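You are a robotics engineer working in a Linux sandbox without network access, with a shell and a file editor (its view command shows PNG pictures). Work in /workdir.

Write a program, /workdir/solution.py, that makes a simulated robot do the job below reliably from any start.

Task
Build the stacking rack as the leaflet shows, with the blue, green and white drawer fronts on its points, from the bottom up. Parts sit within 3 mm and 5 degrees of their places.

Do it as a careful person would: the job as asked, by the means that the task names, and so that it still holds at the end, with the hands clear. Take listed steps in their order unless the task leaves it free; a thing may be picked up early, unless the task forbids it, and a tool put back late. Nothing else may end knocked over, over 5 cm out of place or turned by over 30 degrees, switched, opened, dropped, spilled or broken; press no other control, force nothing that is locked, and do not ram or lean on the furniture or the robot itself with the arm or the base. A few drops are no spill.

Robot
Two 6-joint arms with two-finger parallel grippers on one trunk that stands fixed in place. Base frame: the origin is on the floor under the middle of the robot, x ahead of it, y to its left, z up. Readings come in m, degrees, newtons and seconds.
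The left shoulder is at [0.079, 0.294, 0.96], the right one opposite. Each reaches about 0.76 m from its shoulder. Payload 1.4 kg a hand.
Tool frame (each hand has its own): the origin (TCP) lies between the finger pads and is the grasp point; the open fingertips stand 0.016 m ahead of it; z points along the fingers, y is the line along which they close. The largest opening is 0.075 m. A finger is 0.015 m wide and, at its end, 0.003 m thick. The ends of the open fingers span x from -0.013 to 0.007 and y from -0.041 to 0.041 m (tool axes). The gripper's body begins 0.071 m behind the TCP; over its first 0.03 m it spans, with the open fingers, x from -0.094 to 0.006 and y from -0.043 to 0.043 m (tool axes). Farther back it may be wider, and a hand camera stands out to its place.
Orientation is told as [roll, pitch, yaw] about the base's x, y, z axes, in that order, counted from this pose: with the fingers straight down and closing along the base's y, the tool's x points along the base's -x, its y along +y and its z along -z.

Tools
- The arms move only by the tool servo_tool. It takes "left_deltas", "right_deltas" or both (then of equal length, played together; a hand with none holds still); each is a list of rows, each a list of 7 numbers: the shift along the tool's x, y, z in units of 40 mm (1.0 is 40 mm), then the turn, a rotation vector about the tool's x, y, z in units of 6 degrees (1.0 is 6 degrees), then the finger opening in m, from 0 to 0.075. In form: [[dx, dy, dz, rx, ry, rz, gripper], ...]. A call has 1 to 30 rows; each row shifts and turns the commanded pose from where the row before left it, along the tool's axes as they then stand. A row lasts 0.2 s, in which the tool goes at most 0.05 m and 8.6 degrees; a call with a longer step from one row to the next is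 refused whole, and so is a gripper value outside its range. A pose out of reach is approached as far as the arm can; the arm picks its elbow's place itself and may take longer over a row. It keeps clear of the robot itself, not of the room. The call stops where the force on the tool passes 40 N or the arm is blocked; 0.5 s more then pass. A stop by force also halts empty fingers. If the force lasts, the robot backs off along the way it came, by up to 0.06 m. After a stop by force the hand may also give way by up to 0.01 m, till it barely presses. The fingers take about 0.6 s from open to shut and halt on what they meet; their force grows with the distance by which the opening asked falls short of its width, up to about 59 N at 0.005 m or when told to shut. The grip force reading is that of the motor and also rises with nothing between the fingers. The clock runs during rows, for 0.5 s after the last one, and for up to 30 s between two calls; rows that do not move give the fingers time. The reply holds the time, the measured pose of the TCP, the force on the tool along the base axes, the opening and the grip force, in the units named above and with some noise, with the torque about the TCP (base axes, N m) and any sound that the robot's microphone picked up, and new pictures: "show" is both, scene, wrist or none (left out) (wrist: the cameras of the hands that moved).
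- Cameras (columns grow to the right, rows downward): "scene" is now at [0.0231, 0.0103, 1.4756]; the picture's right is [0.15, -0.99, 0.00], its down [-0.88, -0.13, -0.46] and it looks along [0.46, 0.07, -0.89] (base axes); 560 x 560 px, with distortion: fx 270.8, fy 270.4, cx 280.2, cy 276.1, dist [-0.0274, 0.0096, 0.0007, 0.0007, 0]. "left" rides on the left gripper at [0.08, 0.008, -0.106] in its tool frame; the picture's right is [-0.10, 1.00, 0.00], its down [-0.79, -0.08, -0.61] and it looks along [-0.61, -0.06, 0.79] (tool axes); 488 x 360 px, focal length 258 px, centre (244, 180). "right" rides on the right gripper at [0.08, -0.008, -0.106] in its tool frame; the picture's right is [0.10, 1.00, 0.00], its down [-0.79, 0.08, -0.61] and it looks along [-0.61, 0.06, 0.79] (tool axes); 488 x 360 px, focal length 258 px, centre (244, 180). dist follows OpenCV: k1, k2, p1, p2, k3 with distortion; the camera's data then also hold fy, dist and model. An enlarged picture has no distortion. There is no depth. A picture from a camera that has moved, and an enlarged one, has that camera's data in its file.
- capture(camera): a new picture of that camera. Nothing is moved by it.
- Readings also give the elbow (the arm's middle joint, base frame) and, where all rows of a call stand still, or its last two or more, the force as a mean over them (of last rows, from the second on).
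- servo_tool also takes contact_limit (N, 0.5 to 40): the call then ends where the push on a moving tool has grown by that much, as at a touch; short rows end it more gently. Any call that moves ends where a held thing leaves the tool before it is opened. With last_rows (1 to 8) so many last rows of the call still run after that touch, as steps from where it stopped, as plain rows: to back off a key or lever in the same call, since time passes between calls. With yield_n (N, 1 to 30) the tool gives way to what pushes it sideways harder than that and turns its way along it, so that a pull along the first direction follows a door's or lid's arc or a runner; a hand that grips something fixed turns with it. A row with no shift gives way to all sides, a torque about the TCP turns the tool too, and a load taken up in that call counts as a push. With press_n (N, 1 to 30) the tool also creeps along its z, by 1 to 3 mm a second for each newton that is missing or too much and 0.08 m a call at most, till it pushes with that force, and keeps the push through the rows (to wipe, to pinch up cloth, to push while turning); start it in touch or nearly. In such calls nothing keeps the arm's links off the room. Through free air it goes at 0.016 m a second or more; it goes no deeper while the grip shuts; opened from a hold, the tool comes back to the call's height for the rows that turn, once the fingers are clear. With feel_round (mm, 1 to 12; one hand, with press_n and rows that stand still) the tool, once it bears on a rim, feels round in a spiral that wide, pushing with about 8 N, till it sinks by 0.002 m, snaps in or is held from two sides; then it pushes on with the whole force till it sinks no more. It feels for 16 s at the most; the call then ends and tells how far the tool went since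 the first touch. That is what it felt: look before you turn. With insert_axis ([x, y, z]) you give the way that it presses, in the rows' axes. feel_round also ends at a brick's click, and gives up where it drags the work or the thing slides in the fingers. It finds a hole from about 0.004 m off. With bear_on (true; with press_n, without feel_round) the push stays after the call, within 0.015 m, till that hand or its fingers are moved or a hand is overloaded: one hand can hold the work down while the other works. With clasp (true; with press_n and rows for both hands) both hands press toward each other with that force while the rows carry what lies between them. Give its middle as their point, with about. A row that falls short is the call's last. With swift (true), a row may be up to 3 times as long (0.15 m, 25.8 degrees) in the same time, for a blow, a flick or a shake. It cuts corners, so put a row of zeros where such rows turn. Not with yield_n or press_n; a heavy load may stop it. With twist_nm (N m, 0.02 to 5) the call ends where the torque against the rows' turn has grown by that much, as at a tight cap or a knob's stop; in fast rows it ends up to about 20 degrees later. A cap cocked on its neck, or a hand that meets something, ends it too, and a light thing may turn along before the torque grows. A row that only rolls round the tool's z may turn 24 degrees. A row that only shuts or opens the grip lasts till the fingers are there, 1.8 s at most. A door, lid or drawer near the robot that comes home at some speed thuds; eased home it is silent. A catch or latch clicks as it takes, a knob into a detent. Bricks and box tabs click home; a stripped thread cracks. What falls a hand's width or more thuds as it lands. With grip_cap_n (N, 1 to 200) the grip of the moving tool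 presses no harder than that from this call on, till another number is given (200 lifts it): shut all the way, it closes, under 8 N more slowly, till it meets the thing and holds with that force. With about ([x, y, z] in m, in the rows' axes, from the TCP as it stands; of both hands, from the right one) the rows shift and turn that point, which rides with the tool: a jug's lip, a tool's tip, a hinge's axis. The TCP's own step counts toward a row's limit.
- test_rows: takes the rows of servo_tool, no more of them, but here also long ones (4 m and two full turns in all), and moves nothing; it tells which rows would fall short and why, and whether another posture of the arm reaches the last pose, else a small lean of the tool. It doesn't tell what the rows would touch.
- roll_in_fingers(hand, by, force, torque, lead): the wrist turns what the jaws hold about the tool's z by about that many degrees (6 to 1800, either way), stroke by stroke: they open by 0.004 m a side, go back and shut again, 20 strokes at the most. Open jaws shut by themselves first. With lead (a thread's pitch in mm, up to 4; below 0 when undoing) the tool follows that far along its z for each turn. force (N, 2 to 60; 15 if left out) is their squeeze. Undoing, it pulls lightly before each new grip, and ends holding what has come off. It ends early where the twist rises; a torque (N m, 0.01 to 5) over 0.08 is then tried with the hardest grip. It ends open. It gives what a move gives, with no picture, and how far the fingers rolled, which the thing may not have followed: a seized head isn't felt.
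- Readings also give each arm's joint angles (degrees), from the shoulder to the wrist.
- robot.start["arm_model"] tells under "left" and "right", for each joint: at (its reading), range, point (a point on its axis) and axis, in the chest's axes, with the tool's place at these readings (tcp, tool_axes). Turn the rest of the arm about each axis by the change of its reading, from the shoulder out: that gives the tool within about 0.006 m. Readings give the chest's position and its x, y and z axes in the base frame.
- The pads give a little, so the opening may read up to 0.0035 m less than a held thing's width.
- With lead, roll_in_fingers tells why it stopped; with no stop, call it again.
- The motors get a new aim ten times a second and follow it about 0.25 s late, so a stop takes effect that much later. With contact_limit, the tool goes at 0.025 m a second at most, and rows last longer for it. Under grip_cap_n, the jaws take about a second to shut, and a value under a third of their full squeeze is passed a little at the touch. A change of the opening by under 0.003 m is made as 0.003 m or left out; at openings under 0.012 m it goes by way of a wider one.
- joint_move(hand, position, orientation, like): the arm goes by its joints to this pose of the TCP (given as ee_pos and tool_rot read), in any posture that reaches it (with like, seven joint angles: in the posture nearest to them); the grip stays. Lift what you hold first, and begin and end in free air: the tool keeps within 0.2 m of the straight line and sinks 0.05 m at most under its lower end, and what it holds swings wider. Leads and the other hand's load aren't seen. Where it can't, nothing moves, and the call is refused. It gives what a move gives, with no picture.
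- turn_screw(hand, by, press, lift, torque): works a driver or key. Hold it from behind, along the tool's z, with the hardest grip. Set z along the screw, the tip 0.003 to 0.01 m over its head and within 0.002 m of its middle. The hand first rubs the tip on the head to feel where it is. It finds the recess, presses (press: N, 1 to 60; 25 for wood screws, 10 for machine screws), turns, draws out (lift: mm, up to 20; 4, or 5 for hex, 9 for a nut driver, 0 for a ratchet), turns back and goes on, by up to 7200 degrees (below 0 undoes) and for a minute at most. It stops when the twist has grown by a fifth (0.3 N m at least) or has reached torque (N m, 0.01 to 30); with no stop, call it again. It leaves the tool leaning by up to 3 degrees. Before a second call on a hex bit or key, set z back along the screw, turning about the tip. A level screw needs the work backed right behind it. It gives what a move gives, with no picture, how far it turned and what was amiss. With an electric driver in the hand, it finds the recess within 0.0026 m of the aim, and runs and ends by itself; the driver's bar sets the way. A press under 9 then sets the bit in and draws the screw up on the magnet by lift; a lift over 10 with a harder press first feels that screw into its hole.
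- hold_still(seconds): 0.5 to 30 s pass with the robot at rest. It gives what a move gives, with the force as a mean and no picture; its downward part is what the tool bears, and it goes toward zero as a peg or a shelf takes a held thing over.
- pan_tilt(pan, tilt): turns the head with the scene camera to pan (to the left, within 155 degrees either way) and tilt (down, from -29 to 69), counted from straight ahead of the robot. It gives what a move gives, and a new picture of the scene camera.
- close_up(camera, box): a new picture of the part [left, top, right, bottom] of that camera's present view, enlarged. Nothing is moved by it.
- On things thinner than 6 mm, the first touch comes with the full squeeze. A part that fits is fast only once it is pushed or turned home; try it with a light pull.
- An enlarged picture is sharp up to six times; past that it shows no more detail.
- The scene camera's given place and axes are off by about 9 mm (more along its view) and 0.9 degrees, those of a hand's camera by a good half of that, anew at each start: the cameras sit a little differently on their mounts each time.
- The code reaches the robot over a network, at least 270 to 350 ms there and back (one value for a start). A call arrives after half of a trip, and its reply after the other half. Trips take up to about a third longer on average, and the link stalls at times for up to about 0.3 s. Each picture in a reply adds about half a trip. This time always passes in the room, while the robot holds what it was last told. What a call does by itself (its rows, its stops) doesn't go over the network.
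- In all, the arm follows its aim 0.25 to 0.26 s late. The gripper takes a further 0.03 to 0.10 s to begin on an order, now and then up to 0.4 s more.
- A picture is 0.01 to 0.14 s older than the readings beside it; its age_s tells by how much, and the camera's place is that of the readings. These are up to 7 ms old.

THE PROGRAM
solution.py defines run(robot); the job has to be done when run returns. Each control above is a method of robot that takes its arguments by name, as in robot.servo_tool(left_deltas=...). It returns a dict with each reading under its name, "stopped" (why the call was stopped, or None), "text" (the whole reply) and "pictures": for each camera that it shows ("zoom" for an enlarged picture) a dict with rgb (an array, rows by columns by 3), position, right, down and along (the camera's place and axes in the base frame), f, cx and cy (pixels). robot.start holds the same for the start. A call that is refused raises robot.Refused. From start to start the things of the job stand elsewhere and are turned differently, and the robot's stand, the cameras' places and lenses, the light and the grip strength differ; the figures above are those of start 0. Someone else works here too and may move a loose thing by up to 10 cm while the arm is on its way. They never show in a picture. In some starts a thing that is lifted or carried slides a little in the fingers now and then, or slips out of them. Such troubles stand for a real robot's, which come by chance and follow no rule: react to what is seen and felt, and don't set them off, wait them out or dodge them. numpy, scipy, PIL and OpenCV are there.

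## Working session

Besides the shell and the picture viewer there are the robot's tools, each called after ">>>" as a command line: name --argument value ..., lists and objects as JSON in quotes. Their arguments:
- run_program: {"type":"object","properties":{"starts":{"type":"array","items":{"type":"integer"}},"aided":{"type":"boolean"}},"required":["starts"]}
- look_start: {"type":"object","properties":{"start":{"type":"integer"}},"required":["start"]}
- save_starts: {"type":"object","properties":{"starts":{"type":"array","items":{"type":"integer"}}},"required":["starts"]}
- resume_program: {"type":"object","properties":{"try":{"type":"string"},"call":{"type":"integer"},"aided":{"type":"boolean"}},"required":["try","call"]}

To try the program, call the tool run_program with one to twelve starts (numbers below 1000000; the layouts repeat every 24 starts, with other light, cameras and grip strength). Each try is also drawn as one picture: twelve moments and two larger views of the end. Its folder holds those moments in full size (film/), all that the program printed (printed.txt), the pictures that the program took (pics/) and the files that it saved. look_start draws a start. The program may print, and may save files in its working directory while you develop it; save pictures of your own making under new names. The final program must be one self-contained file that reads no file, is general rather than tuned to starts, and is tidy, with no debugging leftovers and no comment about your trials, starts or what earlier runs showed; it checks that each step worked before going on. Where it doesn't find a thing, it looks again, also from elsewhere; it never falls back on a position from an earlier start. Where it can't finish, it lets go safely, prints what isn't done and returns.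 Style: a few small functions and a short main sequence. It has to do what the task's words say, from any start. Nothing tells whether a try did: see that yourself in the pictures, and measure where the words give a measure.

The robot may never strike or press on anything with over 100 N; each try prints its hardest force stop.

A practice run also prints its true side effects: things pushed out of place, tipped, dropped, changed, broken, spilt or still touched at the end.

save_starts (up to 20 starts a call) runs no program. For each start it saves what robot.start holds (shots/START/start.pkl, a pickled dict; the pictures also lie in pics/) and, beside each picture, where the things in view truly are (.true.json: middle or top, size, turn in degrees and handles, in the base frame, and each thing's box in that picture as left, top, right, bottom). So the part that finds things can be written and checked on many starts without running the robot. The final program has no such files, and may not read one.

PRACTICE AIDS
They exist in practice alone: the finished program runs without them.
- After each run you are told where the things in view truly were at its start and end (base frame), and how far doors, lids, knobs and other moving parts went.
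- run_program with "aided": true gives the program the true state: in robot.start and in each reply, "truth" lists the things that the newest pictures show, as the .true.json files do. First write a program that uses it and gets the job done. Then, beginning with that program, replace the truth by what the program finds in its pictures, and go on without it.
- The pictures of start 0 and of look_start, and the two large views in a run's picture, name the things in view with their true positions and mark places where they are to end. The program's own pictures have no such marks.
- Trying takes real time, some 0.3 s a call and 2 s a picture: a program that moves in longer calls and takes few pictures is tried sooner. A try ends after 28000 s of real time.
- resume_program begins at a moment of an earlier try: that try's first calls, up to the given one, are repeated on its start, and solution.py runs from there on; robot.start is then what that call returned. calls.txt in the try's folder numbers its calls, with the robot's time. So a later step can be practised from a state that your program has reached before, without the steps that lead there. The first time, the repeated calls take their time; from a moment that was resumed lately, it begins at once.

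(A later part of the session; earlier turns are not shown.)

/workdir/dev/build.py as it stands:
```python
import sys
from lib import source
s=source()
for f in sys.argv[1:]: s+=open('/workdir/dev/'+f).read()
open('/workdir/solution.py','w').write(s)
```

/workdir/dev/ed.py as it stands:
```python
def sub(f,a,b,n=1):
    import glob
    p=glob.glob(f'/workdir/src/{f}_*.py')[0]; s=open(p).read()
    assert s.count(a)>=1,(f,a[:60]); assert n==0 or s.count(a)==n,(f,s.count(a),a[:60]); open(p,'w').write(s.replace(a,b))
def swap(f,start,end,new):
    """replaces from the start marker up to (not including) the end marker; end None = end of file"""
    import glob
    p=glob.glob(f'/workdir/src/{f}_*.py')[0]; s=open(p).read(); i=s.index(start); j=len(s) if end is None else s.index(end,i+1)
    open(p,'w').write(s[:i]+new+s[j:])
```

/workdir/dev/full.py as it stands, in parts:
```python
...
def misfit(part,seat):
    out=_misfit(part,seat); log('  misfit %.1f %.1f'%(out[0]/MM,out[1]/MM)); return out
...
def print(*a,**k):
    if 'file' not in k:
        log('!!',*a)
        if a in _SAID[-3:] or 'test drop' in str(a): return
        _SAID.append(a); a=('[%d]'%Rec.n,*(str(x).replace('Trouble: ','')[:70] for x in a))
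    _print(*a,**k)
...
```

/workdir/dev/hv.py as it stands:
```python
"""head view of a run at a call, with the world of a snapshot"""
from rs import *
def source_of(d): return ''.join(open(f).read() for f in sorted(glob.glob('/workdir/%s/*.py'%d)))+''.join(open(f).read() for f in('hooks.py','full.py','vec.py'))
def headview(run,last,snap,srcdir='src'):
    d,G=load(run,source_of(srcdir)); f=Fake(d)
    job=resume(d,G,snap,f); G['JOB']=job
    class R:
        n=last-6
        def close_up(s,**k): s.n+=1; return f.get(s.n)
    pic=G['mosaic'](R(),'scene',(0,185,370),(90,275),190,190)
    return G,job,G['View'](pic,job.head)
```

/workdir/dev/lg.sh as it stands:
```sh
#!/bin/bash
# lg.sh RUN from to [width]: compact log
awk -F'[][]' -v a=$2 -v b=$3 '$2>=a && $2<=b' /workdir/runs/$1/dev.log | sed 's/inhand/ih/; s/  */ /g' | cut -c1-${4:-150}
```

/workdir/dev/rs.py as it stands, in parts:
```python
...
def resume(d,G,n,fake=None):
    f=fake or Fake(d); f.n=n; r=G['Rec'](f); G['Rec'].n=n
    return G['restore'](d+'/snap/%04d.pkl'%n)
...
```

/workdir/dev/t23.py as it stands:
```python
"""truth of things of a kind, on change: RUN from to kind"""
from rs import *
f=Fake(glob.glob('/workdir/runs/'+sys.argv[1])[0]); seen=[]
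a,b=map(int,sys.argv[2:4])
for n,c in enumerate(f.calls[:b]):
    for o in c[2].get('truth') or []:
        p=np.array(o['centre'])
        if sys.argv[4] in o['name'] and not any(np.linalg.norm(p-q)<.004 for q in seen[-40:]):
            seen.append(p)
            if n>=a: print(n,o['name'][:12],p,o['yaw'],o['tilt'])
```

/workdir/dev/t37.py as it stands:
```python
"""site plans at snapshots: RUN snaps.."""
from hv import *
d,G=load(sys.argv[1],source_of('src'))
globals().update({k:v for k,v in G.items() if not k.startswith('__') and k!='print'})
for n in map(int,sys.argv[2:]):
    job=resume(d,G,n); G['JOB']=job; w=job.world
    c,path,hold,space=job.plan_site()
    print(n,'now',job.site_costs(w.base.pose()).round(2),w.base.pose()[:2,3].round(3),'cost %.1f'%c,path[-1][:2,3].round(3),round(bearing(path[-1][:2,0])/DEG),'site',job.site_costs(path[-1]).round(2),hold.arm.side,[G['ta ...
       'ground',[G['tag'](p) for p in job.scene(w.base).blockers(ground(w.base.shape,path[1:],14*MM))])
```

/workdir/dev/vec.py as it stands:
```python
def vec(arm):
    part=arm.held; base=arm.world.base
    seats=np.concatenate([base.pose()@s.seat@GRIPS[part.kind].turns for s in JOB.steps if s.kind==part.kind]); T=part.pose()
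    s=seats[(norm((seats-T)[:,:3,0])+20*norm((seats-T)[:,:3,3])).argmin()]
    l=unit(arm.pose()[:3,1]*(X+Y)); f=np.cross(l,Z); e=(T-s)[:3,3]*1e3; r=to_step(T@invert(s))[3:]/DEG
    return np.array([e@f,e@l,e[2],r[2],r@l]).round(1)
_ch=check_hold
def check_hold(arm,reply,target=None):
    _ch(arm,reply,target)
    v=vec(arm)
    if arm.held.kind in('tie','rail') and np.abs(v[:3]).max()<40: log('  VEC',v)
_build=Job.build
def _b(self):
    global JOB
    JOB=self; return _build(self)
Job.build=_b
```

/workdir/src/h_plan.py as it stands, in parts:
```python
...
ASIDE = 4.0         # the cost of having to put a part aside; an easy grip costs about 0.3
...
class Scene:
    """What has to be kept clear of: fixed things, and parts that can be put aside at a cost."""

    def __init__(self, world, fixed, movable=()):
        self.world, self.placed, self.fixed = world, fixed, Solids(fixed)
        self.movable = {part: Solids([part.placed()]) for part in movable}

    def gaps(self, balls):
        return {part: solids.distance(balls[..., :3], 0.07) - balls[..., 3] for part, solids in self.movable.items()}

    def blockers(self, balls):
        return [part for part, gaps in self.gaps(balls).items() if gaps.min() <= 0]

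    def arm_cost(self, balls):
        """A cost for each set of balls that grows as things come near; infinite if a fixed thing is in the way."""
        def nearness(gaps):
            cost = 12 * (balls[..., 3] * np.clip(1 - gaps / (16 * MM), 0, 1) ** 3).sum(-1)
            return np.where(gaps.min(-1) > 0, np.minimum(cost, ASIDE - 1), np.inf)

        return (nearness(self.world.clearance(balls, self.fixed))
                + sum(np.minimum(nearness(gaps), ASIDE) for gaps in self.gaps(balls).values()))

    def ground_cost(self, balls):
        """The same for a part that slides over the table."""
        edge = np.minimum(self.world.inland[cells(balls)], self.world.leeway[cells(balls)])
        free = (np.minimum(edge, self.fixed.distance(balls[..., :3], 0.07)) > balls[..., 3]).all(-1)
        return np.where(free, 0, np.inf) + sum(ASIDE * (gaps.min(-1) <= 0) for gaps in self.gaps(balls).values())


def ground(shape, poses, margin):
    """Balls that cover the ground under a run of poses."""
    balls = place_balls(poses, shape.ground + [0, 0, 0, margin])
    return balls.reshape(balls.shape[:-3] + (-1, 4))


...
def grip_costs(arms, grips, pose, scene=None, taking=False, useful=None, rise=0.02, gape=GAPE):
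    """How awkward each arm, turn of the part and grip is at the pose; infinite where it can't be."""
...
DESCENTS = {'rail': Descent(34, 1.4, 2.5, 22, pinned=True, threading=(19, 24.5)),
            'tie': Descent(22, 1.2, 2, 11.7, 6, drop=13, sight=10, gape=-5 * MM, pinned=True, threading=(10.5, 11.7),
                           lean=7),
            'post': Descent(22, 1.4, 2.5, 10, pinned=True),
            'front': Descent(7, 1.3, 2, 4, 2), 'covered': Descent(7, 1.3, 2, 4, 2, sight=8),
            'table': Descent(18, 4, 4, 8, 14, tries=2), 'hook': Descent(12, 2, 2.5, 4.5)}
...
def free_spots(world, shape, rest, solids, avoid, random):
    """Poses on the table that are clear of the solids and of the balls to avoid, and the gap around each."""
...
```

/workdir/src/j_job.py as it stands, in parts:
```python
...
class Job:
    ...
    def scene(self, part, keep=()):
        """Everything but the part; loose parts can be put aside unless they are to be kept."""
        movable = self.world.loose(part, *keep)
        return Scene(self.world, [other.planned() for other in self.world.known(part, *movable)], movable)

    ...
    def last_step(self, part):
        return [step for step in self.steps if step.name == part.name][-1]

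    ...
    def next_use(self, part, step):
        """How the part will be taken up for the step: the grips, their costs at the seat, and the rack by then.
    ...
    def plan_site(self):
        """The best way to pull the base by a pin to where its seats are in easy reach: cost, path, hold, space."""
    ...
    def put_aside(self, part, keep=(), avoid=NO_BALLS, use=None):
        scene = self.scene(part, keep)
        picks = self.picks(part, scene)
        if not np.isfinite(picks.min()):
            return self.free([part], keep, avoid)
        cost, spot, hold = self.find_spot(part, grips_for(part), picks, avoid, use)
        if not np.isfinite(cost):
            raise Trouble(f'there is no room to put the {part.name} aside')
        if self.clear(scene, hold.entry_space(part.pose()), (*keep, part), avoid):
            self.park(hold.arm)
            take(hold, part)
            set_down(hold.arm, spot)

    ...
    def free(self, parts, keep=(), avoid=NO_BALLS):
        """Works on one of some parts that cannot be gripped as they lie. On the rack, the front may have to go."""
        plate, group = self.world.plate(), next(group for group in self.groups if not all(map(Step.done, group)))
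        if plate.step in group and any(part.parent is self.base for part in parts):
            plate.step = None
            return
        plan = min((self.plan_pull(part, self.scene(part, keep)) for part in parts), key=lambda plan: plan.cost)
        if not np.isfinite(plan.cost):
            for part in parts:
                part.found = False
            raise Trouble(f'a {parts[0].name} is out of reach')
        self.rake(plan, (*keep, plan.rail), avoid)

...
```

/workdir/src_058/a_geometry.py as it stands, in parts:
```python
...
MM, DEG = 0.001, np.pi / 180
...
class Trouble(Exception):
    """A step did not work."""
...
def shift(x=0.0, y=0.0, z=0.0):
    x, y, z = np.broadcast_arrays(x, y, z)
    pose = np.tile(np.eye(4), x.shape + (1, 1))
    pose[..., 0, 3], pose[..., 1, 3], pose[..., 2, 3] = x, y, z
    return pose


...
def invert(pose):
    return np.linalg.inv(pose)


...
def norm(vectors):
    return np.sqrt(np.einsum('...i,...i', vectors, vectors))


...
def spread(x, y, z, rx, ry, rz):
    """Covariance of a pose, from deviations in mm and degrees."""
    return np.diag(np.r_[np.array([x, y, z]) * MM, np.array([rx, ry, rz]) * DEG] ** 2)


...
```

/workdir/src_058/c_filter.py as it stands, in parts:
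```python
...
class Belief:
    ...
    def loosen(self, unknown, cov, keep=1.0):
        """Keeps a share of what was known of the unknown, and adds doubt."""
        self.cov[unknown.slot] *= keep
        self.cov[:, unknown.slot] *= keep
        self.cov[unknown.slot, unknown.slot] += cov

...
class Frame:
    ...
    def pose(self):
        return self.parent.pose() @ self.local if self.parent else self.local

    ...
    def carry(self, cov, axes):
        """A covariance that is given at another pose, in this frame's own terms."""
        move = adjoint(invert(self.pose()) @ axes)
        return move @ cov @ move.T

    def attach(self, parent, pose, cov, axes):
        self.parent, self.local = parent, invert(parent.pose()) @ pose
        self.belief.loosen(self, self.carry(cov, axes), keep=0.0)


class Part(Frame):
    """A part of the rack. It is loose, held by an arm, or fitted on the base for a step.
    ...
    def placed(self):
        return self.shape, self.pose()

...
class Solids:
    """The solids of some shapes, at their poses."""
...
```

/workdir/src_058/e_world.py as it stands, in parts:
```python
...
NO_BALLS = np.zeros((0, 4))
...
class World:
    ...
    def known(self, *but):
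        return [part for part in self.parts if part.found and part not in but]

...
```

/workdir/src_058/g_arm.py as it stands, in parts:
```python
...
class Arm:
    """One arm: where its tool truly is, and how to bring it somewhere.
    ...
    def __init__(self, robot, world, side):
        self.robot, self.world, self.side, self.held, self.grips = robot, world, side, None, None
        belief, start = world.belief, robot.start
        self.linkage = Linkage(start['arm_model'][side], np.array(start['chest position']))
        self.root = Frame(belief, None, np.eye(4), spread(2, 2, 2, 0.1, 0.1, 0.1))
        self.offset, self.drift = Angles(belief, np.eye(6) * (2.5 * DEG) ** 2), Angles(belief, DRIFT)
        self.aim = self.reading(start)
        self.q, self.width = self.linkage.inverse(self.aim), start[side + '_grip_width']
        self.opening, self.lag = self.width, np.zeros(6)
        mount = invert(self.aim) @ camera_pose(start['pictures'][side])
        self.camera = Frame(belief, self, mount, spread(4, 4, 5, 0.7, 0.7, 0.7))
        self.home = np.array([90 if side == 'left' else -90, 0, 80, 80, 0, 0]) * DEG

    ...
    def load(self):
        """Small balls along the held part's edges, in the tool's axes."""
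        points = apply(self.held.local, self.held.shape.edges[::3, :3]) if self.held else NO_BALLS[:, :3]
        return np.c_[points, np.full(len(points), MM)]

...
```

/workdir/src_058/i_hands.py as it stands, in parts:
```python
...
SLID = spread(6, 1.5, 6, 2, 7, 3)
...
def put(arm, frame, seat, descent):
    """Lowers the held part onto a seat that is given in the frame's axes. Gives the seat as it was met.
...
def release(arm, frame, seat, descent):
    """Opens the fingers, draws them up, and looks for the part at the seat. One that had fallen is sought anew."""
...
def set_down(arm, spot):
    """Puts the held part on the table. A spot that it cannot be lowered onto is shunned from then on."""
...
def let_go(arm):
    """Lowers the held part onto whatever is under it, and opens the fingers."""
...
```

```bash
cd /workdir/dev; python3 t23.py 061_start472 171 372 post | head -30; python3 t23.py 061_start472 171 372 blue | head -8; cat pv.py | head -20; python3 pv.py 061_start472 176 180 182 185 186 188 192 201; cat ../src/i_hands.py
```

```text
181 rack post [0.508 0.258 0.833] -158.0 2
185 rack post [0.513 0.268 0.83 ] -165.0 14
186 rack post [0.513 0.263 0.832] -166.0 6
190 rack post [0.508 0.251 0.854] -166.0 11
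191 rack post [0.493 0.433 0.786] -132.0 13
194 rack post [0.496 0.443 0.786] -131.0 11
202 rack post [0.488 0.454 0.788] -129.0 12
208 rack post [0.493 0.452 0.786] -130.0 12
209 rack post [0.498 0.449 0.786] -131.0 13
214 rack post [0.504 0.436 0.805] -131.0 15
215 rack post [0.487 0.513 0.786] -122.0 17
218 rack post [0.485 0.528 0.786] -121.0 14
226 rack post [0.466 0.531 0.789] -121.0 13
230 rack post [0.474 0.533 0.786] -121.0 12
231 rack post [0.479 0.533 0.786] -121.0 13
238 rack post [0.489 0.523 0.804] -122.0 16
239 rack post [0.563 0.353 0.786] -143.0 18
242 rack post [0.562 0.364 0.784] -145.0 31
248 rack post [0.539 0.356 0.801] -146.0 35
249 rack post [0.464 0.039 0.783] -75.0 34
252 rack post [0.48  0.041 0.783] -76.0 36
255 rack post [0.484 0.043 0.782] -76.0 37
258 rack post [0.476 0.058 0.804] -74.0 33
259 rack post [0.474 0.623 0.783] -25.0 37
262 rack post [0.482 0.62  0.782] -26.0 38
263 rack post [0.487 0.617 0.782] -26.0 38
266 rack post [0.489 0.613 0.782] -27.0 38
268 rack post [0.477 0.596 0.803] -26.0 33
269 rack post [0.382 0.011 0.783] -102.0 36
272 rack post [0.387 0.009 0.782] -103.0 38
181 blue slab fr [0.423 0.283 0.803] -58.0 0
249 blue slab fr [0.418 0.278 0.803] -63.0 0
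"""raw pictures of calls: RUN n.. ; for zoom calls give hN (last call of a head view) and SNAP"""
from hv import *
import cv2
d=glob.glob('/workdir/runs/'+sys.argv[1])[0]; f=Fake(d); ims=[]
for a in sys.argv[2:]:
    if a[0]=='h':
        n=int(a[1:]); G,job,view=headview(sys.argv[1],n,min(snaps(d),key=lambda s:abs(s-n)))
        u,v=view.project(G['apply'](G['invert'](view.camera.pose()),job.world.base.pose()[None,:3,3]+[0,0,.1]))[0].astype(int)
        z=float(os.environ.get('Z',1)); w,h=int(244*z),int(180*z)
        im=cv2.resize(view.rgb[max(v-h,0):v+h,max(u-w,0):u+w],(488,360))
    else: im=[p['rgb'] for p in f.get(int(a))['pictures'].values()][0]
    ims.append(im)
mont(ims,'/workdir/v/a.png',min(len(ims),int(os.environ.get('COLS',3))),1,sys.argv[2:])


# ---------------------------------------------------------------- taking and putting

NUDGED = spread(6, 6, 0.2, 0.1, 0.1, 4)
SLID = spread(6, 1.5, 6, 2, 7, 3)
RESTING = spread(1.5, 1.5, 0.1, 0.05, 0.05, 1.5)
UNSURE = spread(1, 1, 3, 1.5, 1.5, 0.7)
RAISED = spread(0.5, 0.5, 6, 2, 2, 0.3)
PINNED = spread(0.35, 0.35, 0.2, 0.15, 0.15, 0.2)
DRAGGED = spread(12, 12, 0.1, 0.05, 0.05, 8)

# Ahead, aside and up: where to aim try by try.
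FEELERS = np.array([[0, 0, 0], [0, 0, 0], [2.5, 0, 0], [0, 2, 0], [0, -2, 0], [-2.5, 0, 0]]) * MM
# A search for pins: circles that shrink, with a wag about the upright axis.
SPIRAL = np.array([shift(*turn(2, i * 45 * DEG)[:3, 0] * size * 6.5 * MM)
                   @ turn(2, np.sin(i * 72 * DEG) * size * 2.5 * DEG) for i, size in enumerate(np.linspace(1, 0, 21))])
HOOKING = 20 * MM   # how far under its place a hook is aimed, so that it stays on


def approach(arm, tool, height, opening=None):
    """Travels to a place well above the tool pose, and takes a picture there."""
    arm.travel(arm.nearest(shift(z=height) @ tool), opening)
    return arm.picture()


def withdraw(arm, height):
    """Goes straight up, and takes a picture there."""
    arm.rise(height)
    return arm.picture()


def check_place(arm, reply, part, doubt=NUDGED, anyhow=False):
    """Looks at a part that is not held, and at everything else in sight. With anyhow, it may lie on any face."""
    share = arm.look(reply, {part: part.doubt(doubt)}).get(part, 0)
    if anyhow and lies_otherwise(arm.world, arm.view(reply), part, share, arm.fingers()):
        raise Trouble(f'the {part.name} lies otherwise than it seemed')
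    if share < 0.5:
        part.misses += 2
        arm.world.vacant += [part.pose()] * part.slides()
        raise Trouble(f'the {part.name} is not where it was expected')


def check_hold(arm, reply, target=None):
    """Looks at the held part, which may have slid, and at what it is to go onto. The table takes it unseen."""
    part, world = arm.held, arm.world
    world.belief.loosen(part, part.carry(spread(0.4, 0.1, 0.4, 0.1, 0.3, 0.15), arm.pose()))
    shares = arm.look(reply, {part: part.carry(SLID, arm.pose())})
    if arm.width < 3 * MM or (shares.get(part, 1) < 0.45 and target is not world.table):
        raise Trouble(f'the {part.name} has slipped')
    below = [share for other, share in shares.items() if target in (other, other.parent)]
    if isinstance(target, Part) and below and np.mean(below) < 0.5:
        target.misses += 2
        raise Trouble(f'the {target.name} is not where it was expected')
    if target is world.base and shares.get(world.plate(), 1) < 0.45:
        raise Trouble(f'the {world.plate().name} has been shifted')


def reach_for(hold, part, opening, tolerance=1.8 * MM):
    """Brings the fingers down to the hold's entry pose on the part."""
    def entry():
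        return part.pose() @ hold.entry

    def miss():
        way = (arm.pose() - entry())[:3, 3]
        return norm(np.cross(way, up)), way @ up

    arm, up = hold.arm, -entry()[:3, 2] if hold.grips.rests else Z
    doubt = LEANING if part.parent is arm.world.base else NUDGED
    check_place(arm, approach(arm, entry(), 0.07, opening), part, doubt, anyhow=True)
    for learning in (1.0, 0.6, 0.5, 0.5):
        check_place(arm, arm.hover(shift(*0.022 * up) @ entry(), learning), part)
        if miss()[0] < tolerance and abs(miss()[1] - 0.022) < 3 * MM:
            break
    if miss()[0] > GAPE / 2:
        raise Trouble(f'the fingers cannot be brought to the {part.name}')
    arm.plumb(entry(), 0.022, 0, 6 * MM, up=up)
    if miss()[1] > 1.5 * MM:
        arm.plumb(entry(), 0, -min(miss()[1], 5 * MM), 0.01, up=up)


def clasp(hold, part):
    """Shuts the fingers on the part. Gives its pose in the tool's axes."""
    arm = hold.arm
    reach_for(hold, part, hold.span + GAPE)
    sits = invert(arm.pose()) @ part.pose() @ hold.entry @ invert(hold.pose)
    sits[1, 3] = invert(hold.pose)[1, 3]
    arm.grip(0.0)
    if not hold.width - 5 * MM < arm.width < hold.width + 3 * MM:
        arm.grip(hold.span + GAPE)
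        raise Trouble(f'the fingers missed the {part.name}')
    return sits


def draw_out(arm):
    """If a fitted front overhangs the held part, slides the part clear of it by the shortest free way."""
    part, world, rise = arm.held, arm.world, np.outer(np.arange(4, 50, 4) * MM, Z)
    fronts = Solids(other.planned() for other in world.known() if other.kind == 'front' and other.step)
    if fronts.distance(apply(shift(*rise.T) @ part.pose(), part.shape.edges[:, :3]), 0.01).min() > -MM:
        return
    ways = np.outer(np.arange(1, 7) * 0.015, turn(2, np.arange(0, 360, 30) * DEG)[:, :3, 0]).reshape(-1, 1, 3)
    slides = ways * np.linspace(0, 1, 8)[:, None] + rise[0]
    moves = shift(*np.moveaxis(np.concatenate([slides, ways + rise], 1), -1, 0))
    gaps = world.clearance(place_balls(moves, arm.balls(arm.q, arm.width, arm.load())), world.solids(part)).min(-1)
    best = (norm(ways[:, 0]) + 3 * np.maximum(8 * MM - gaps, 0).sum(-1)).argmin()
    arm.drive(arm.nearest(shift(*slides[best].T) @ arm.pose()))


def take(hold, part):
    """Grips the part, lifts it, and checks how it sits in the fingers."""
    arm, sits = hold.arm, clasp(hold, part)
    part.attach(arm, arm.pose() @ sits, spread(2, 0.7, 2, 1, 1.5, 1.5), arm.pose())
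    arm.held, arm.grips = part, hold.grips
    draw_out(arm)
    check_hold(arm, withdraw(arm, 0.015 if arm.world.covered(part) else 0.04))


def misfit(part, seat):
    """How far the part's ends are from the seat: sideways, and in height."""
    misses = part.ends(part.pose()) - part.ends(seat)
    return norm(misses[:, :2]).max(), misses[:, 2].max()


def best_turn(arm, seat, descent):
    """Of the held part's equal poses at the seat, the one that suits the arm best."""
    part, world = arm.held, arm.world
    turns = GRIPS[part.kind].turns
    tools = shift(z=descent.drop) @ seat @ turns @ invert(part.local)
    q = arm.joints(tools)
    room = np.minimum(arm.room(q), arm.room(arm.joints(shift(z=descent.above - descent.drop) @ tools)) + 2 * DEG)
    costs = np.where(room > -2 * DEG, np.exp(-np.maximum(room, -2 * DEG) / (4 * DEG)) * 2, np.inf)
    gaps = world.clearance(arm.balls(q, arm.width + descent.gape), Solids(map(Part.planned, world.known(part))))
    costs += np.where(gaps.min(1) > -2.5 * MM, np.exp(-np.maximum(gaps, 0) / (6 * MM)).mean(1) * 30, np.inf)
    costs[((seat @ turns)[..., 0] @ part.pose()[:, 0] < 0) & world.covered(part)] = np.inf
    if not np.isfinite(costs.min()):
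        raise Trouble(f'the {part.name} cannot be brought to its place as it is held')
    return turns[costs.argmin()]


def line_up(arm, frame, seat, descent):
    """Holds the part right above the seat, by sight."""
    for learning in (1.0, 0.6, 0.5, 0.4, 0.4, 0.4):
        goal = frame.pose() @ seat @ invert(arm.held.local)
        check_hold(arm, arm.hover(shift(z=descent.above) @ goal, learning), frame)
        aside, height = misfit(arm.held, frame.pose() @ seat)
        if aside < descent.tolerance and abs(height - descent.above) < 3 * MM:
            return
    if aside > descent.tolerance + 4 * MM:
        raise Trouble(f'the {arm.held.name} cannot be lined up')


def sink(arm, frame, aim, seat, descent):
    """Goes down to the aim, and tells whether the part has arrived.

    One with two holes first bears lightly on its pins, and is circled there till they slip in.
    """
    def under(limit):
        aside, height = misfit(arm.held, frame.pose() @ seat)
        return aside < descent.slack and height < limit

    def lower(start, end):
        check_hold(arm, arm.plumb(place @ hand, start, end, 3 * MM, show=True), frame)

    place, hand, end = frame.pose() @ aim, invert(arm.held.local), descent.drop - descent.push
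    touch, entered = descent.threading or (end, descent.limit)
    lower(descent.above, touch)
    centre = touch * Z
    for _ in range(4 * bool(descent.threading)):
        if not under(entered):
            centre -= 0.6 * (arm.held.pose() - frame.pose() @ aim)[:3, 3] * (X + Y) + 1.5 * MM * Z
            check_hold(arm, arm.drive(arm.joints(shift(*centre) @ place @ SPIRAL @ hand), show=True), frame)
    if touch > end and under(entered):
        lower(touch, end)
    return under(descent.limit)


def put(arm, frame, seat, descent):
    """Lowers the held part onto a seat that is given in the frame's axes. Gives the seat as it was met.

    Before each try a rail or tie is held off to the outside, where the camera can see the pins.
    """
    part = arm.held
    seat = seat @ best_turn(arm, frame.pose() @ seat, descent)
    outside = shift(*0.025 * unit(seat[:3, 3] * (X + Y)) * (descent.pinned and part.kind != 'post'))
    for feeler in FEELERS[:descent.tries] * descent.pinned:
        check_hold(arm, approach(arm, frame.pose() @ outside @ seat @ invert(part.local), descent.sight), frame)
        aim = shift(*arm.level_axes() @ feeler @ frame.pose()[:3, :3]) @ seat
        line_up(arm, frame, aim, descent)
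        if sink(arm, frame, aim, seat, descent):
            return seat
        check_hold(arm, withdraw(arm, descent.above - misfit(part, frame.pose() @ seat)[1] + 0.01), frame)
        arm.world.belief.loosen(frame, spread(1, 1, 0, 0, 0, 0.5) * isinstance(frame, Part))
    raise Trouble(f'the {part.name} does not go home')


def release(arm, frame, seat, descent):
    """Opens the fingers, draws them up, and looks for the part at the seat. One that had fallen is sought anew."""
    part = arm.held
    cov, doubt = (RAISED, 4 * UNSURE) if descent.pinned else (RESTING, 4 * RESTING)
    arm.grip(arm.width + max(descent.gape + 2 * MM, 3.5 * MM))
    arm.held = None
    part.attach(frame, frame.pose() @ seat, cov, upright(frame.pose() @ seat))
    if arm.grips.rests:
        part.found = False
        arm.rise(0.028, -arm.pose()[:3, 2])
        arm.rise(0.04)
    else:
        check_place(arm, withdraw(arm, 0.055), part, doubt)


def set_down(arm, spot):
    """Puts the held part on the table. A spot that it cannot be lowered onto is shunned from then on."""
    world, part, descent = arm.world, arm.held, DESCENTS['table']
    part.laid += 1
    try:
        seat = put(arm, world.table, invert(world.table.pose()) @ spot, descent)
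    except Trouble:
        world.shunned = np.r_[world.shunned, ground(part.shape, spot[None], 0)]
        raise
    release(arm, world.table, seat, descent)


def let_go(arm):
    """Lowers the held part onto whatever is under it, and opens the fingers."""
    part = arm.held
    points = apply(shift(z=-np.arange(0, 0.4, 4 * MM)) @ part.pose(), part.shape.edges[:, :3])
    gaps = np.minimum(points[..., 2] - arm.world.table.pose()[2, 3], arm.world.solids(part).distance(points, 0.07))
    depths = np.arange((gaps.min(1) < 0).argmax() + 1) * 4 * MM
    with contextlib.suppress(Trouble):
        arm.drive(arm.nearest(shift(z=-depths) @ arm.pose()))
    arm.grip(arm.width + GAPE)
    part.attach(arm.world.base, part.pose(), LEANING / 4, upright(part.pose()))
    arm.held = None
    arm.rise(0.055)


def press(hold, part, seat):
    """Pushes a part that hangs on its pins down to the seat, with shut fingers."""
    arm = hold.arm
    reach_for(hold, part, 0.0)
    arm.plumb(part.pose() @ hold.entry, 0, -misfit(part, seat)[1] - 12 * MM, 4 * MM)
    part.attach(part.parent, seat, RAISED, seat)
    arm.rise(0.01)
    check_place(arm, withdraw(arm, 0.055), part, 4 * UNSURE)
    part.misses = 2


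def drag(hold, part, poses):
    """Slides the part over the table. The joints give under the load, so the aim leads by as much."""
    arm, table = hold.arm, hold.arm.world.table
    tools = poses @ invert(poses[0]) @ part.pose()
    sits = clasp(hold, part)
    way = arm.joints(tools @ invert(sits))
    count = 1 + int(norm((poses[-1] - poses[0])[:3, 3]) / 0.05)
    path = np.concatenate([way[:1], *(np.linspace(a, b, count + 1)[1:] for a, b in zip(way, way[1:])), way[[-1, -1]]])
    try:
        for a, b in zip(path, path[1:]):
            arm.drive(np.linspace(a, b, 3)[1:])
            arm.lag *= 0.93
            arm.learn(arm.pose(b), 0.7, (0.06, 8 * DEG))
    finally:
        arm.lag = np.zeros(6)
        arm.drive([arm.q])
        pose = arm.world.levelled(arm.pose() @ sits)
        part.attach(table, pose, DRAGGED, pose)
        arm.grip(hold.span + 2 * GAPE)
    arm.rise(0.1)
    part.misses = 2


def tow(arm, rail, point, heading, way):
    """Hooks the held tie over one of the rail's points, bears down on it, and pulls the rail along the way."""
    hook = put(arm, rail, invert(rail.pose()) @ hook_pose(rail.pose(), point, heading), DESCENTS['hook'])
    tool, end = rail.pose() @ hook @ invert(arm.held.local), trail(rail.pose(), point, way, 0.16)[-1]
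    arm.drive(arm.joints(shift(z=-np.linspace(0.25, 1, 4) * HOOKING) @ tool))
    along = np.outer(np.linspace(0, 1, 2 + int(norm(way) / (6 * MM))), way)
    arm.drive(arm.joints(shift(*(along - HOOKING * Z).T) @ tool))
    rail.attach(arm.world.table, end, spread(4, 4, 0.1, 0.05, 0.05, 15), upright(end @ shift(*point)))
    arm.rise(0.055)
```

View /workdir/v/a.png

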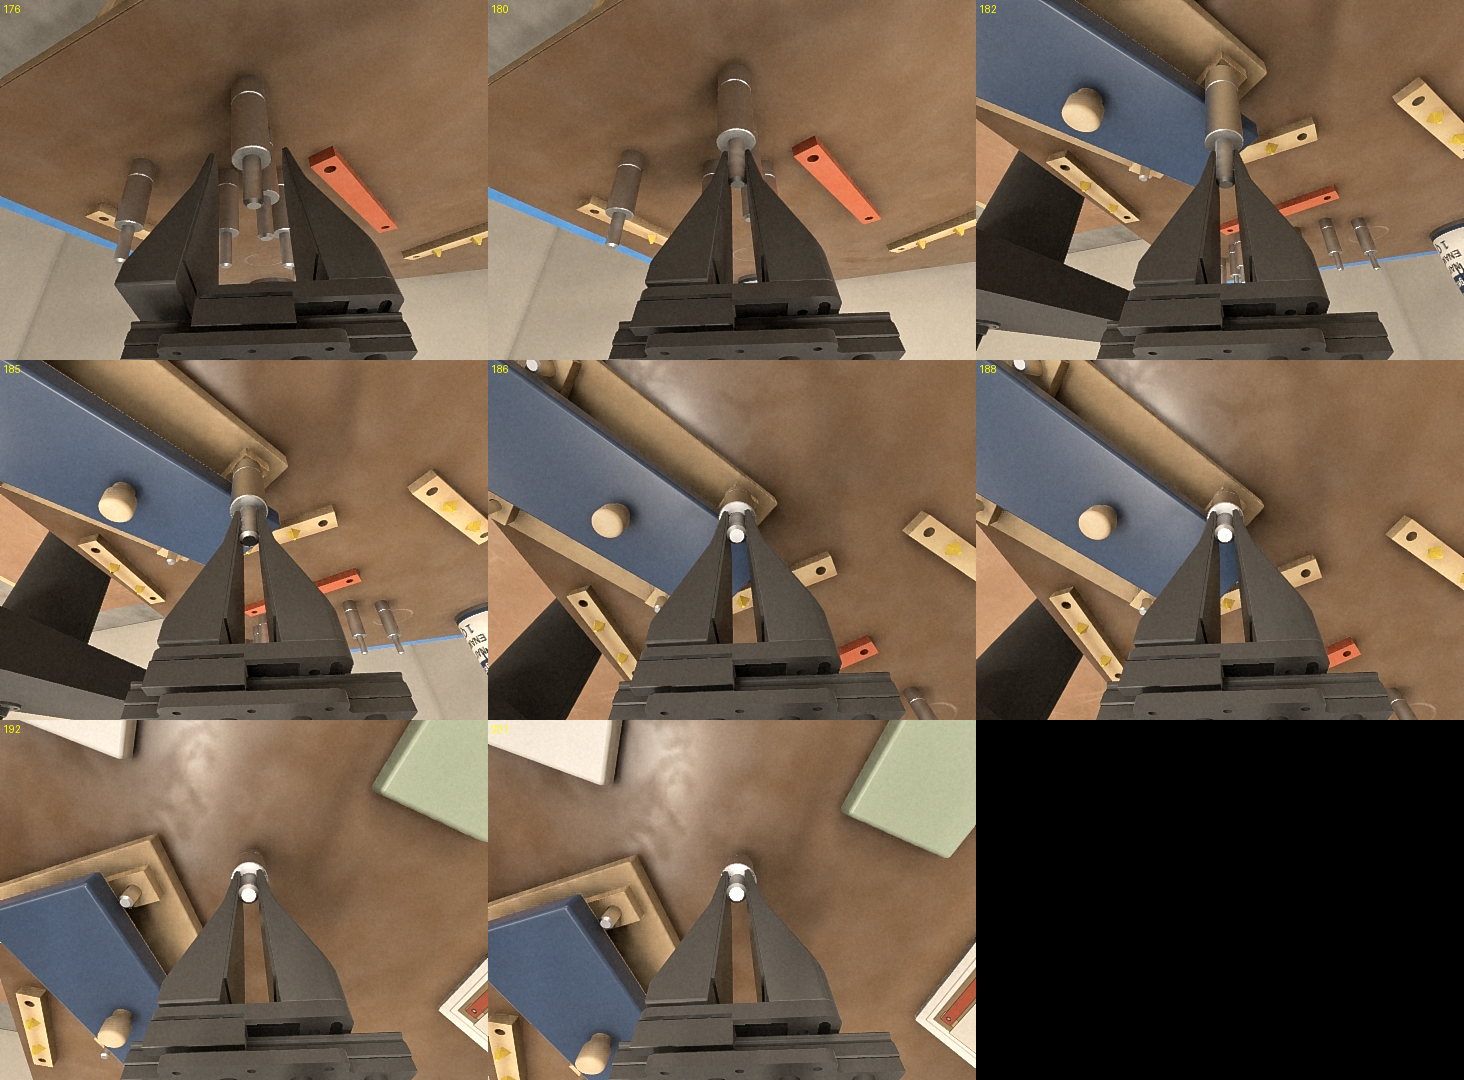

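```bash
cd /workdir/dev; sed -n 76,112p ../src/c_filter.py; cat > t38.py <<'E'
from hv import *
d,G=load('061_start482',source_of('src'))
globals().update({k:v for k,v in G.items() if not k.startswith('__') and k!='print'})
job=resume(d,G,98); G['JOB']=job; w=job.world
c,path,hold,space=job.plan_site(); job.site=path[-1]
part=next(p for p in w.parts if G['tag'](p)=='gr2')
picks=job.picks(part,job.scene(part)); g,nc,rack=job.next_use(part,job.last_step(part))
others=[o.placed() for o in w.known(part)]; now,later=Scene(w,others),Scene(w,others+rack)
print('picks',np.isfinite(picks).sum(),picks.min(),'next',nc.min())
for av in (NO_BALLS,space):
    spots,gaps=free_spots(w,part.shape,np.eye(4),later.fixed,av,job.random); print(len(spots))
    for s,gp in list(zip(spots,gaps))[:(14 if len(av) else 0)]:
        print(s[:2,3].round(2),round(gp*1000),(picks+grip_costs(job.arms,g,s,now,useful=picks.min(1)).min(-2,keepdims=True)).min().round(1),grip_costs(job.arms,g,s,later,taking=True).min().round(1))
E
python3 t38.py
```

```text
    The parent of a loose part is the table only if it lies flat on that; else it is the base.
    """

    def __init__(self, table, name):
        super().__init__(table.belief, table, np.eye(4), np.zeros((6, 6)))
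        self.name, self.kind = name, name.split()[-1]
        self.shape = SHAPES[self.kind]
        self.found, self.step, self.misses, self.laid = False, None, 0, 0

    def placed(self):
        return self.shape, self.pose()

    def planned(self):
        """The same, but a fitted part counts as right in its seat; the fingers can nudge it that far."""
        return self.shape, self.parent.pose() @ self.step.seat if self.step else self.pose()

    def ends(self, pose):
        return apply(pose, np.outer([-0.8, 0.8], X) * self.shape.solids[0, 3])

    def tipped(self):
        return bool(self.pose()[2, 2] < 0.5)

    def lost(self):
        return not self.step and (self.misses > 1 or not self.found)

    def slides(self):
        """Whether it lies on something with no pin or finger to hold it."""
        return type(self.parent) in (Frame, Part) and (self.kind == 'front' or not self.step)

    def doubt(self, cov):
        """A covariance that is given in upright axes, in the part's own terms."""
        return self.carry(cov, upright(self.pose()))


class Solids:
    """The solids of some shapes, at their poses."""
picks 36 0.8572912128256369 next 3.577620964398223e-05
197
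208
[ 0.6 -0.3] 38 inf 0.4
[ 0.68 -0.32] 14 inf 1.5
[ 0.7  -0.27] 20 inf 0.3
[0.62 0.85] 14 inf inf
[ 0.61 -0.31] 21 inf 0.5
[ 0.64 -0.29] 17 inf 0.8
[0.61 0.85] 17 inf inf
[ 0.66 -0.25] 48 inf 0.4
[0.63 0.81] 17 inf inf
[ 0.66 -0.26] 48 inf 1.2
[ 0.59 -0.31] 26 inf 0.1
[ 0.57 -0.31] 17 inf 0.0
[ 0.64 -0.28] 41 inf 0.5
[ 0.64 -0.32] 47 inf 0.9
```

```bash
cd /workdir/dev; cat > /tmp/e.py <<'E'
from ed import *
sub('c',"self.found, self.step, self.misses, self.laid = False, None, 0, 0","self.found, self.step, self.misses, self.laid, self.stuck = False, None, 0, 0, 0")
sub('h','''        self.movable = {part: Solids([part.placed()]) for part in movable}
''','''        self.movable = {part: Solids([part.placed()]) for part in movable}
        self.tolls = {part: ASIDE * (1 + 2 * part.stuck + (part.kind == 'front') / 2) for part in movable}
''')
sub('h','''    """What has to be kept clear of: fixed things, and parts that can be put aside at a cost."""
''','''    """What has to be kept clear of: fixed things, and parts that can be put aside at a cost.

    That costs more for a front, which needs much room, and for a part that has proved hard to move.
    """
''')
sub('h',"+ sum(np.minimum(nearness(gaps), ASIDE) for gaps in self.gaps(balls).values()))",
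        "+ sum(np.minimum(nearness(gaps), self.tolls[part]) for part, gaps in self.gaps(balls).items()))")
sub('h',"        return np.where(free, 0, np.inf) + sum(ASIDE * (gaps.min(-1) <= 0) for gaps in self.gaps(balls).values())",
"""        tolls = sum(self.tolls[part] * (gaps.min(-1) <= 0) for part, gaps in self.gaps(balls).items())
        return np.where(free, tolls, np.inf)""")
sub('j',"""        if not np.isfinite(cost):
            raise Trouble(f'there is no room to put the {part.name} aside')""","""        if not np.isfinite(cost):
            part.stuck += 1
            raise Trouble(f'there is no room to put the {part.name} aside')""")
sub('j',"""            for part in parts:
                part.found = False
            raise Trouble(f'a {parts[0].name} is out of reach')""","""            for part in parts:
                part.found, part.stuck = False, part.stuck + 1
            raise Trouble(f'a {parts[0].name} is out of reach')""")
sub('i','''    part, world = arm.held, arm.world
    world.belief.loosen(part, part.carry(spread(0.4,''','''    part, world = arm.held, arm.world
    to_pin = 66 * MM - (invert(part.local) @ shift(z=16 * MM))[2, 3]
    if part.kind == 'post' and arm.width < 14 * MM and to_pin > 8 * MM:
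        part.attach(arm, part.pose() @ shift(z=-to_pin), SLID, arm.pose())
        raise Trouble('the post has slid off its grip')
    world.belief.loosen(part, part.carry(spread(0.4,''')
sub('i',"    arm.held, arm.grips = part, hold.grips\n","    arm.held, arm.grips, arm.balks = part, hold.grips, 0\n")
sub('g',"self.robot, self.world, self.side, self.held, self.grips = robot, world, side, None, None","self.robot, self.world, self.side, self.held, self.grips, self.balks = robot, world, side, None, None, 0")
swap('i','def set_down(arm, spot):','def let_go(arm):','''def set_down(arm, spot):
    """Puts the held part on the table. A spot that it cannot be lowered onto is shunned from then on.

    If that happens twice, the fault lies with the hold, and the part is let go there as it is.
    """
    world, part, descent = arm.world, arm.held, DESCENTS['table']
    part.laid += 1
    try:
        release(arm, world.table, put(arm, world.table, invert(world.table.pose()) @ spot, descent), descent)
    except Trouble:
        if arm.held:
            world.shunned, arm.balks = np.r_[world.shunned, ground(part.shape, spot[None], 0)], arm.balks + 1
        if arm.held and arm.balks > 1 and misfit(part, spot)[0] < 0.04:
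            let_go(arm)
            part.found = False
        raise


''')
E
PYTHONPATH=. python3 /tmp/e.py; python3 build.py; python3 lint.py; grep -n "def restore" -A14 hooks.py full.py | head -40
```

```text
lines 2339 over120 []
unused top ['run']
unused methods []
unused attrs []
hooks.py:49:def restore(path):
hooks.py-50-    with open(path, 'rb') as f: return _U(f).load()
hooks.py-51-Rec.base = 0
```

```bash
cd /workdir/dev; cat > /tmp/e.py <<'E'
from ed import *
sub('i',"misfit(part, spot)[0] < 0.04:","norm((part.pose() - spot)[:2, 3]) < 0.04:")
E
PYTHONPATH=. python3 /tmp/e.py; cat >> hooks.py <<'E'
Part.stuck = 0
Arm.balks = 0
E
cat > res.py <<'E'
RESUME='/workdir/runs/061_start472/snap/0171.pkl'
def PRELUDE(job):
    globals()['JOB']=job
E
python3 t37.py 061_start482 30 45 98; python3 build.py hooks.py full.py vec.py res.py; ./lg.sh 061_start461 140 156 170;  ./lg.sh 061_start470 689 702 150
```

```text
30 now 6.83 [0.52 0.27] cost 9.0 [0.43 0.25] 122 site 0.62 left ['ti4', 'ti5', 'ra10'] ground ['ti4', 'ti5', 'ra10']
45 now 6.8 [0.51 0.27] cost 7.5 [0.45 0.31] 54 site 0.83 left ['ti4', 'ti5'] ground ['ti4', 'ti5']
98 now 6.79 [0.51 0.27] cost 5.5 [0.45 0.31] 54 site 0.8 left ['ti5'] ground ['ti5']
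[141] see cam2.7mm/0.22 *gr2:0.83
[142] see cam9.4mm/2.13 *gr2:0.62
[143] see cam1.1mm/0.53 *gr2:0.82
[144] see cam2.3mm/0.39 *gr2:0.78
[145] see cam0.4mm/0.07 *gr2:0.83
[148] !! Trouble: the fingers missed the green front.
[149] == survey done 2
[156] see cam0.8mm/0.03 ba0:0.77 ra8:0.90 ti4:0.90 ra11:0.96 ti5:0.74 ra6:0.91 ra9:0.82 gr2:0.82 wh3:0.79 bl1:0.80 ra7:0.92 ra10:0.87 po18:0.77 po13:0.85 po14:0.78 po15:0
[156] == rescue done 2
[156] >> clasp left gr2 cost 6.5 skew 0 pitch 58 at [0.64 0.68 0.74] grip [ 2. -2. 39.] head -45 t=0
[689] see cam0.7mm/0.23 ti4:0.93 po17:0.74 po14:0.80 *wh3:0.97
[689] misfit 1.9 0.0
[689] == fit done 18
[689] >> clasp left ti5 cost 4.0 skew 0 pitch 54 at [0.24 0.18 0.74] grip [-54. 0. 21.] head -0 t=1668
[691] see cam2.8mm/0.49 po16:0.79 po15:0.81 ra10:0.68 ti4:0.56 ba0:0.47 ra11:0.61 *ti5:0.90
[692] see cam1.6mm/0.38 po16:0.84 ra9:0.71 ba0:0.48 *ti5:0.80
[693] see cam0.1mm/0.05 po16:0.84 ra9:0.72 ba0:0.26 *ti5:0.86
[697] see cam1.7mm/0.35 po16:0.82 gr2:0.90 bl1:0.56 ra9:0.59 ra11:0.63 po13:0.79 po15:0.46 *ti5:0.89 ih [-1.4 0. 0.5 0.2 -0. -0.1]
[697] >> put ti5 [0.4 0.3 0.92] t=1687
[697] !! Trouble: the left arm has no clear path.
[699] >> put ti5 [0.48 0.04 0.74] t=1692
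[702] see cam1.3mm/0.42 po12:0.90 po17:0.94 *ti5:0.91 ih [ 0.1 -0.1 -0.1 -0. -0.1 0. ]
```

>>> resume_program --try "061_start472" --call 171 --aided true

```text
start 472: the program ran to its end; ended at 1311 s after 392 calls; force stops 0; side effects: none; picture: runs/062_start472/film.png
truly, at the start (base frame, m): rack base middle [0.496, 0.31, 0.764], turned -86.0 degrees; pointed rail middle [0.297, 0.127, 0.751], turned 179.0 degrees; pointed rail middle [0.503, 0.135, 0.751], turned -84.0 degrees; blue slab front middle [0.486, 0.608, 0.761], turned -89.0 degrees; rack post middle [0.33, -0.082, 0.785], turned -83.0 degrees; rack post middle [0.371, -0.091, 0.785], turned -90.0 degrees; rack post middle [0.436, -0.096, 0.785], turned -53.0 degrees; rack post middle [0.594, -0.099, 0.785], turned -110.0 degrees; pointed rail middle [0.422, 0.022, 0.751], turned 115.0 degrees; pointed rail middle [0.717, 0.1, 0.751], turned 38.0 degrees; green slab front middle [0.619, 0.612, 0.761], turned -96.0 degrees; rack post middle [0.365, -0.202, 0.785], turned -65.0 degrees; rack post middle [0.412, -0.14, 0.785], turned -80.0 degrees; rack post middle [0.539, -0.113, 0.785], turned -127.0 degrees; rack post middle [0.651, -0.122, 0.785], turned -90.0 degrees; pointed rail middle [0.475, -0.293, 0.751], turned 97.0 degrees
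truly, at the end (base frame, m): rack base middle [0.407, 0.283, 0.764], turned -58.0 degrees; pointed rail middle [0.453, 0.212, 0.845], turned -58.0 degrees; pointed rail middle [0.362, 0.355, 0.845], turned -58.0 degrees; blue slab front middle [0.407, 0.282, 0.803], turned -58.0 degrees; rack post middle [0.398, 0.177, 0.817], turned -64.0 degrees; rack post middle [0.399, 0.178, 0.891], turned -104.0 degrees; pointed rail middle [0.362, 0.356, 0.771], turned 122.0 degrees; pointed rail middle [0.361, 0.355, 0.919], turned 123.0 degrees; green slab front middle [0.408, 0.284, 0.877], turned -58.0 degrees; rack post middle [0.507, 0.246, 0.891], turned 27.0 degrees; rack post middle [0.308, 0.321, 0.817], turned 10.0 degrees; rack post middle [0.308, 0.321, 0.891], turned -24.0 degrees; pointed rail middle [0.453, 0.212, 0.919], turned 123.0 degrees; pointed rail middle [0.453, 0.212, 0.771], turned 123.0 degrees; white slab front middle [0.407, 0.283, 0.951], turned 122.0 degrees; tie bar middle [0.461, 0.318, 0.926], turned 122.0 degrees
[11] the post has slid off its grip.
[392] The rack is built.
```

```bash
cd /workdir/dev; ./sm.sh '062*472' | cut -c1-260; cp -r ../src ../src_062; python3 build.py hooks.py full.py vec.py
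```

```text
=== 062_start472
[0]L:po12 [11]!! post has slid off its grip. >.. S [27]L:po12 >... [41]L:po14 >.... [56]L:po15 >... [73]L:po16 >.... S {bl1 [-0.6 0.3] true [-1.4 -0.2]} [95]L:ra9 >......... [112]L:ra7 >........ S {bl1 [-0.9 0.5] true [-1.4 -0.2]} [135]L:gr2 >....... S {gr2 [-
```

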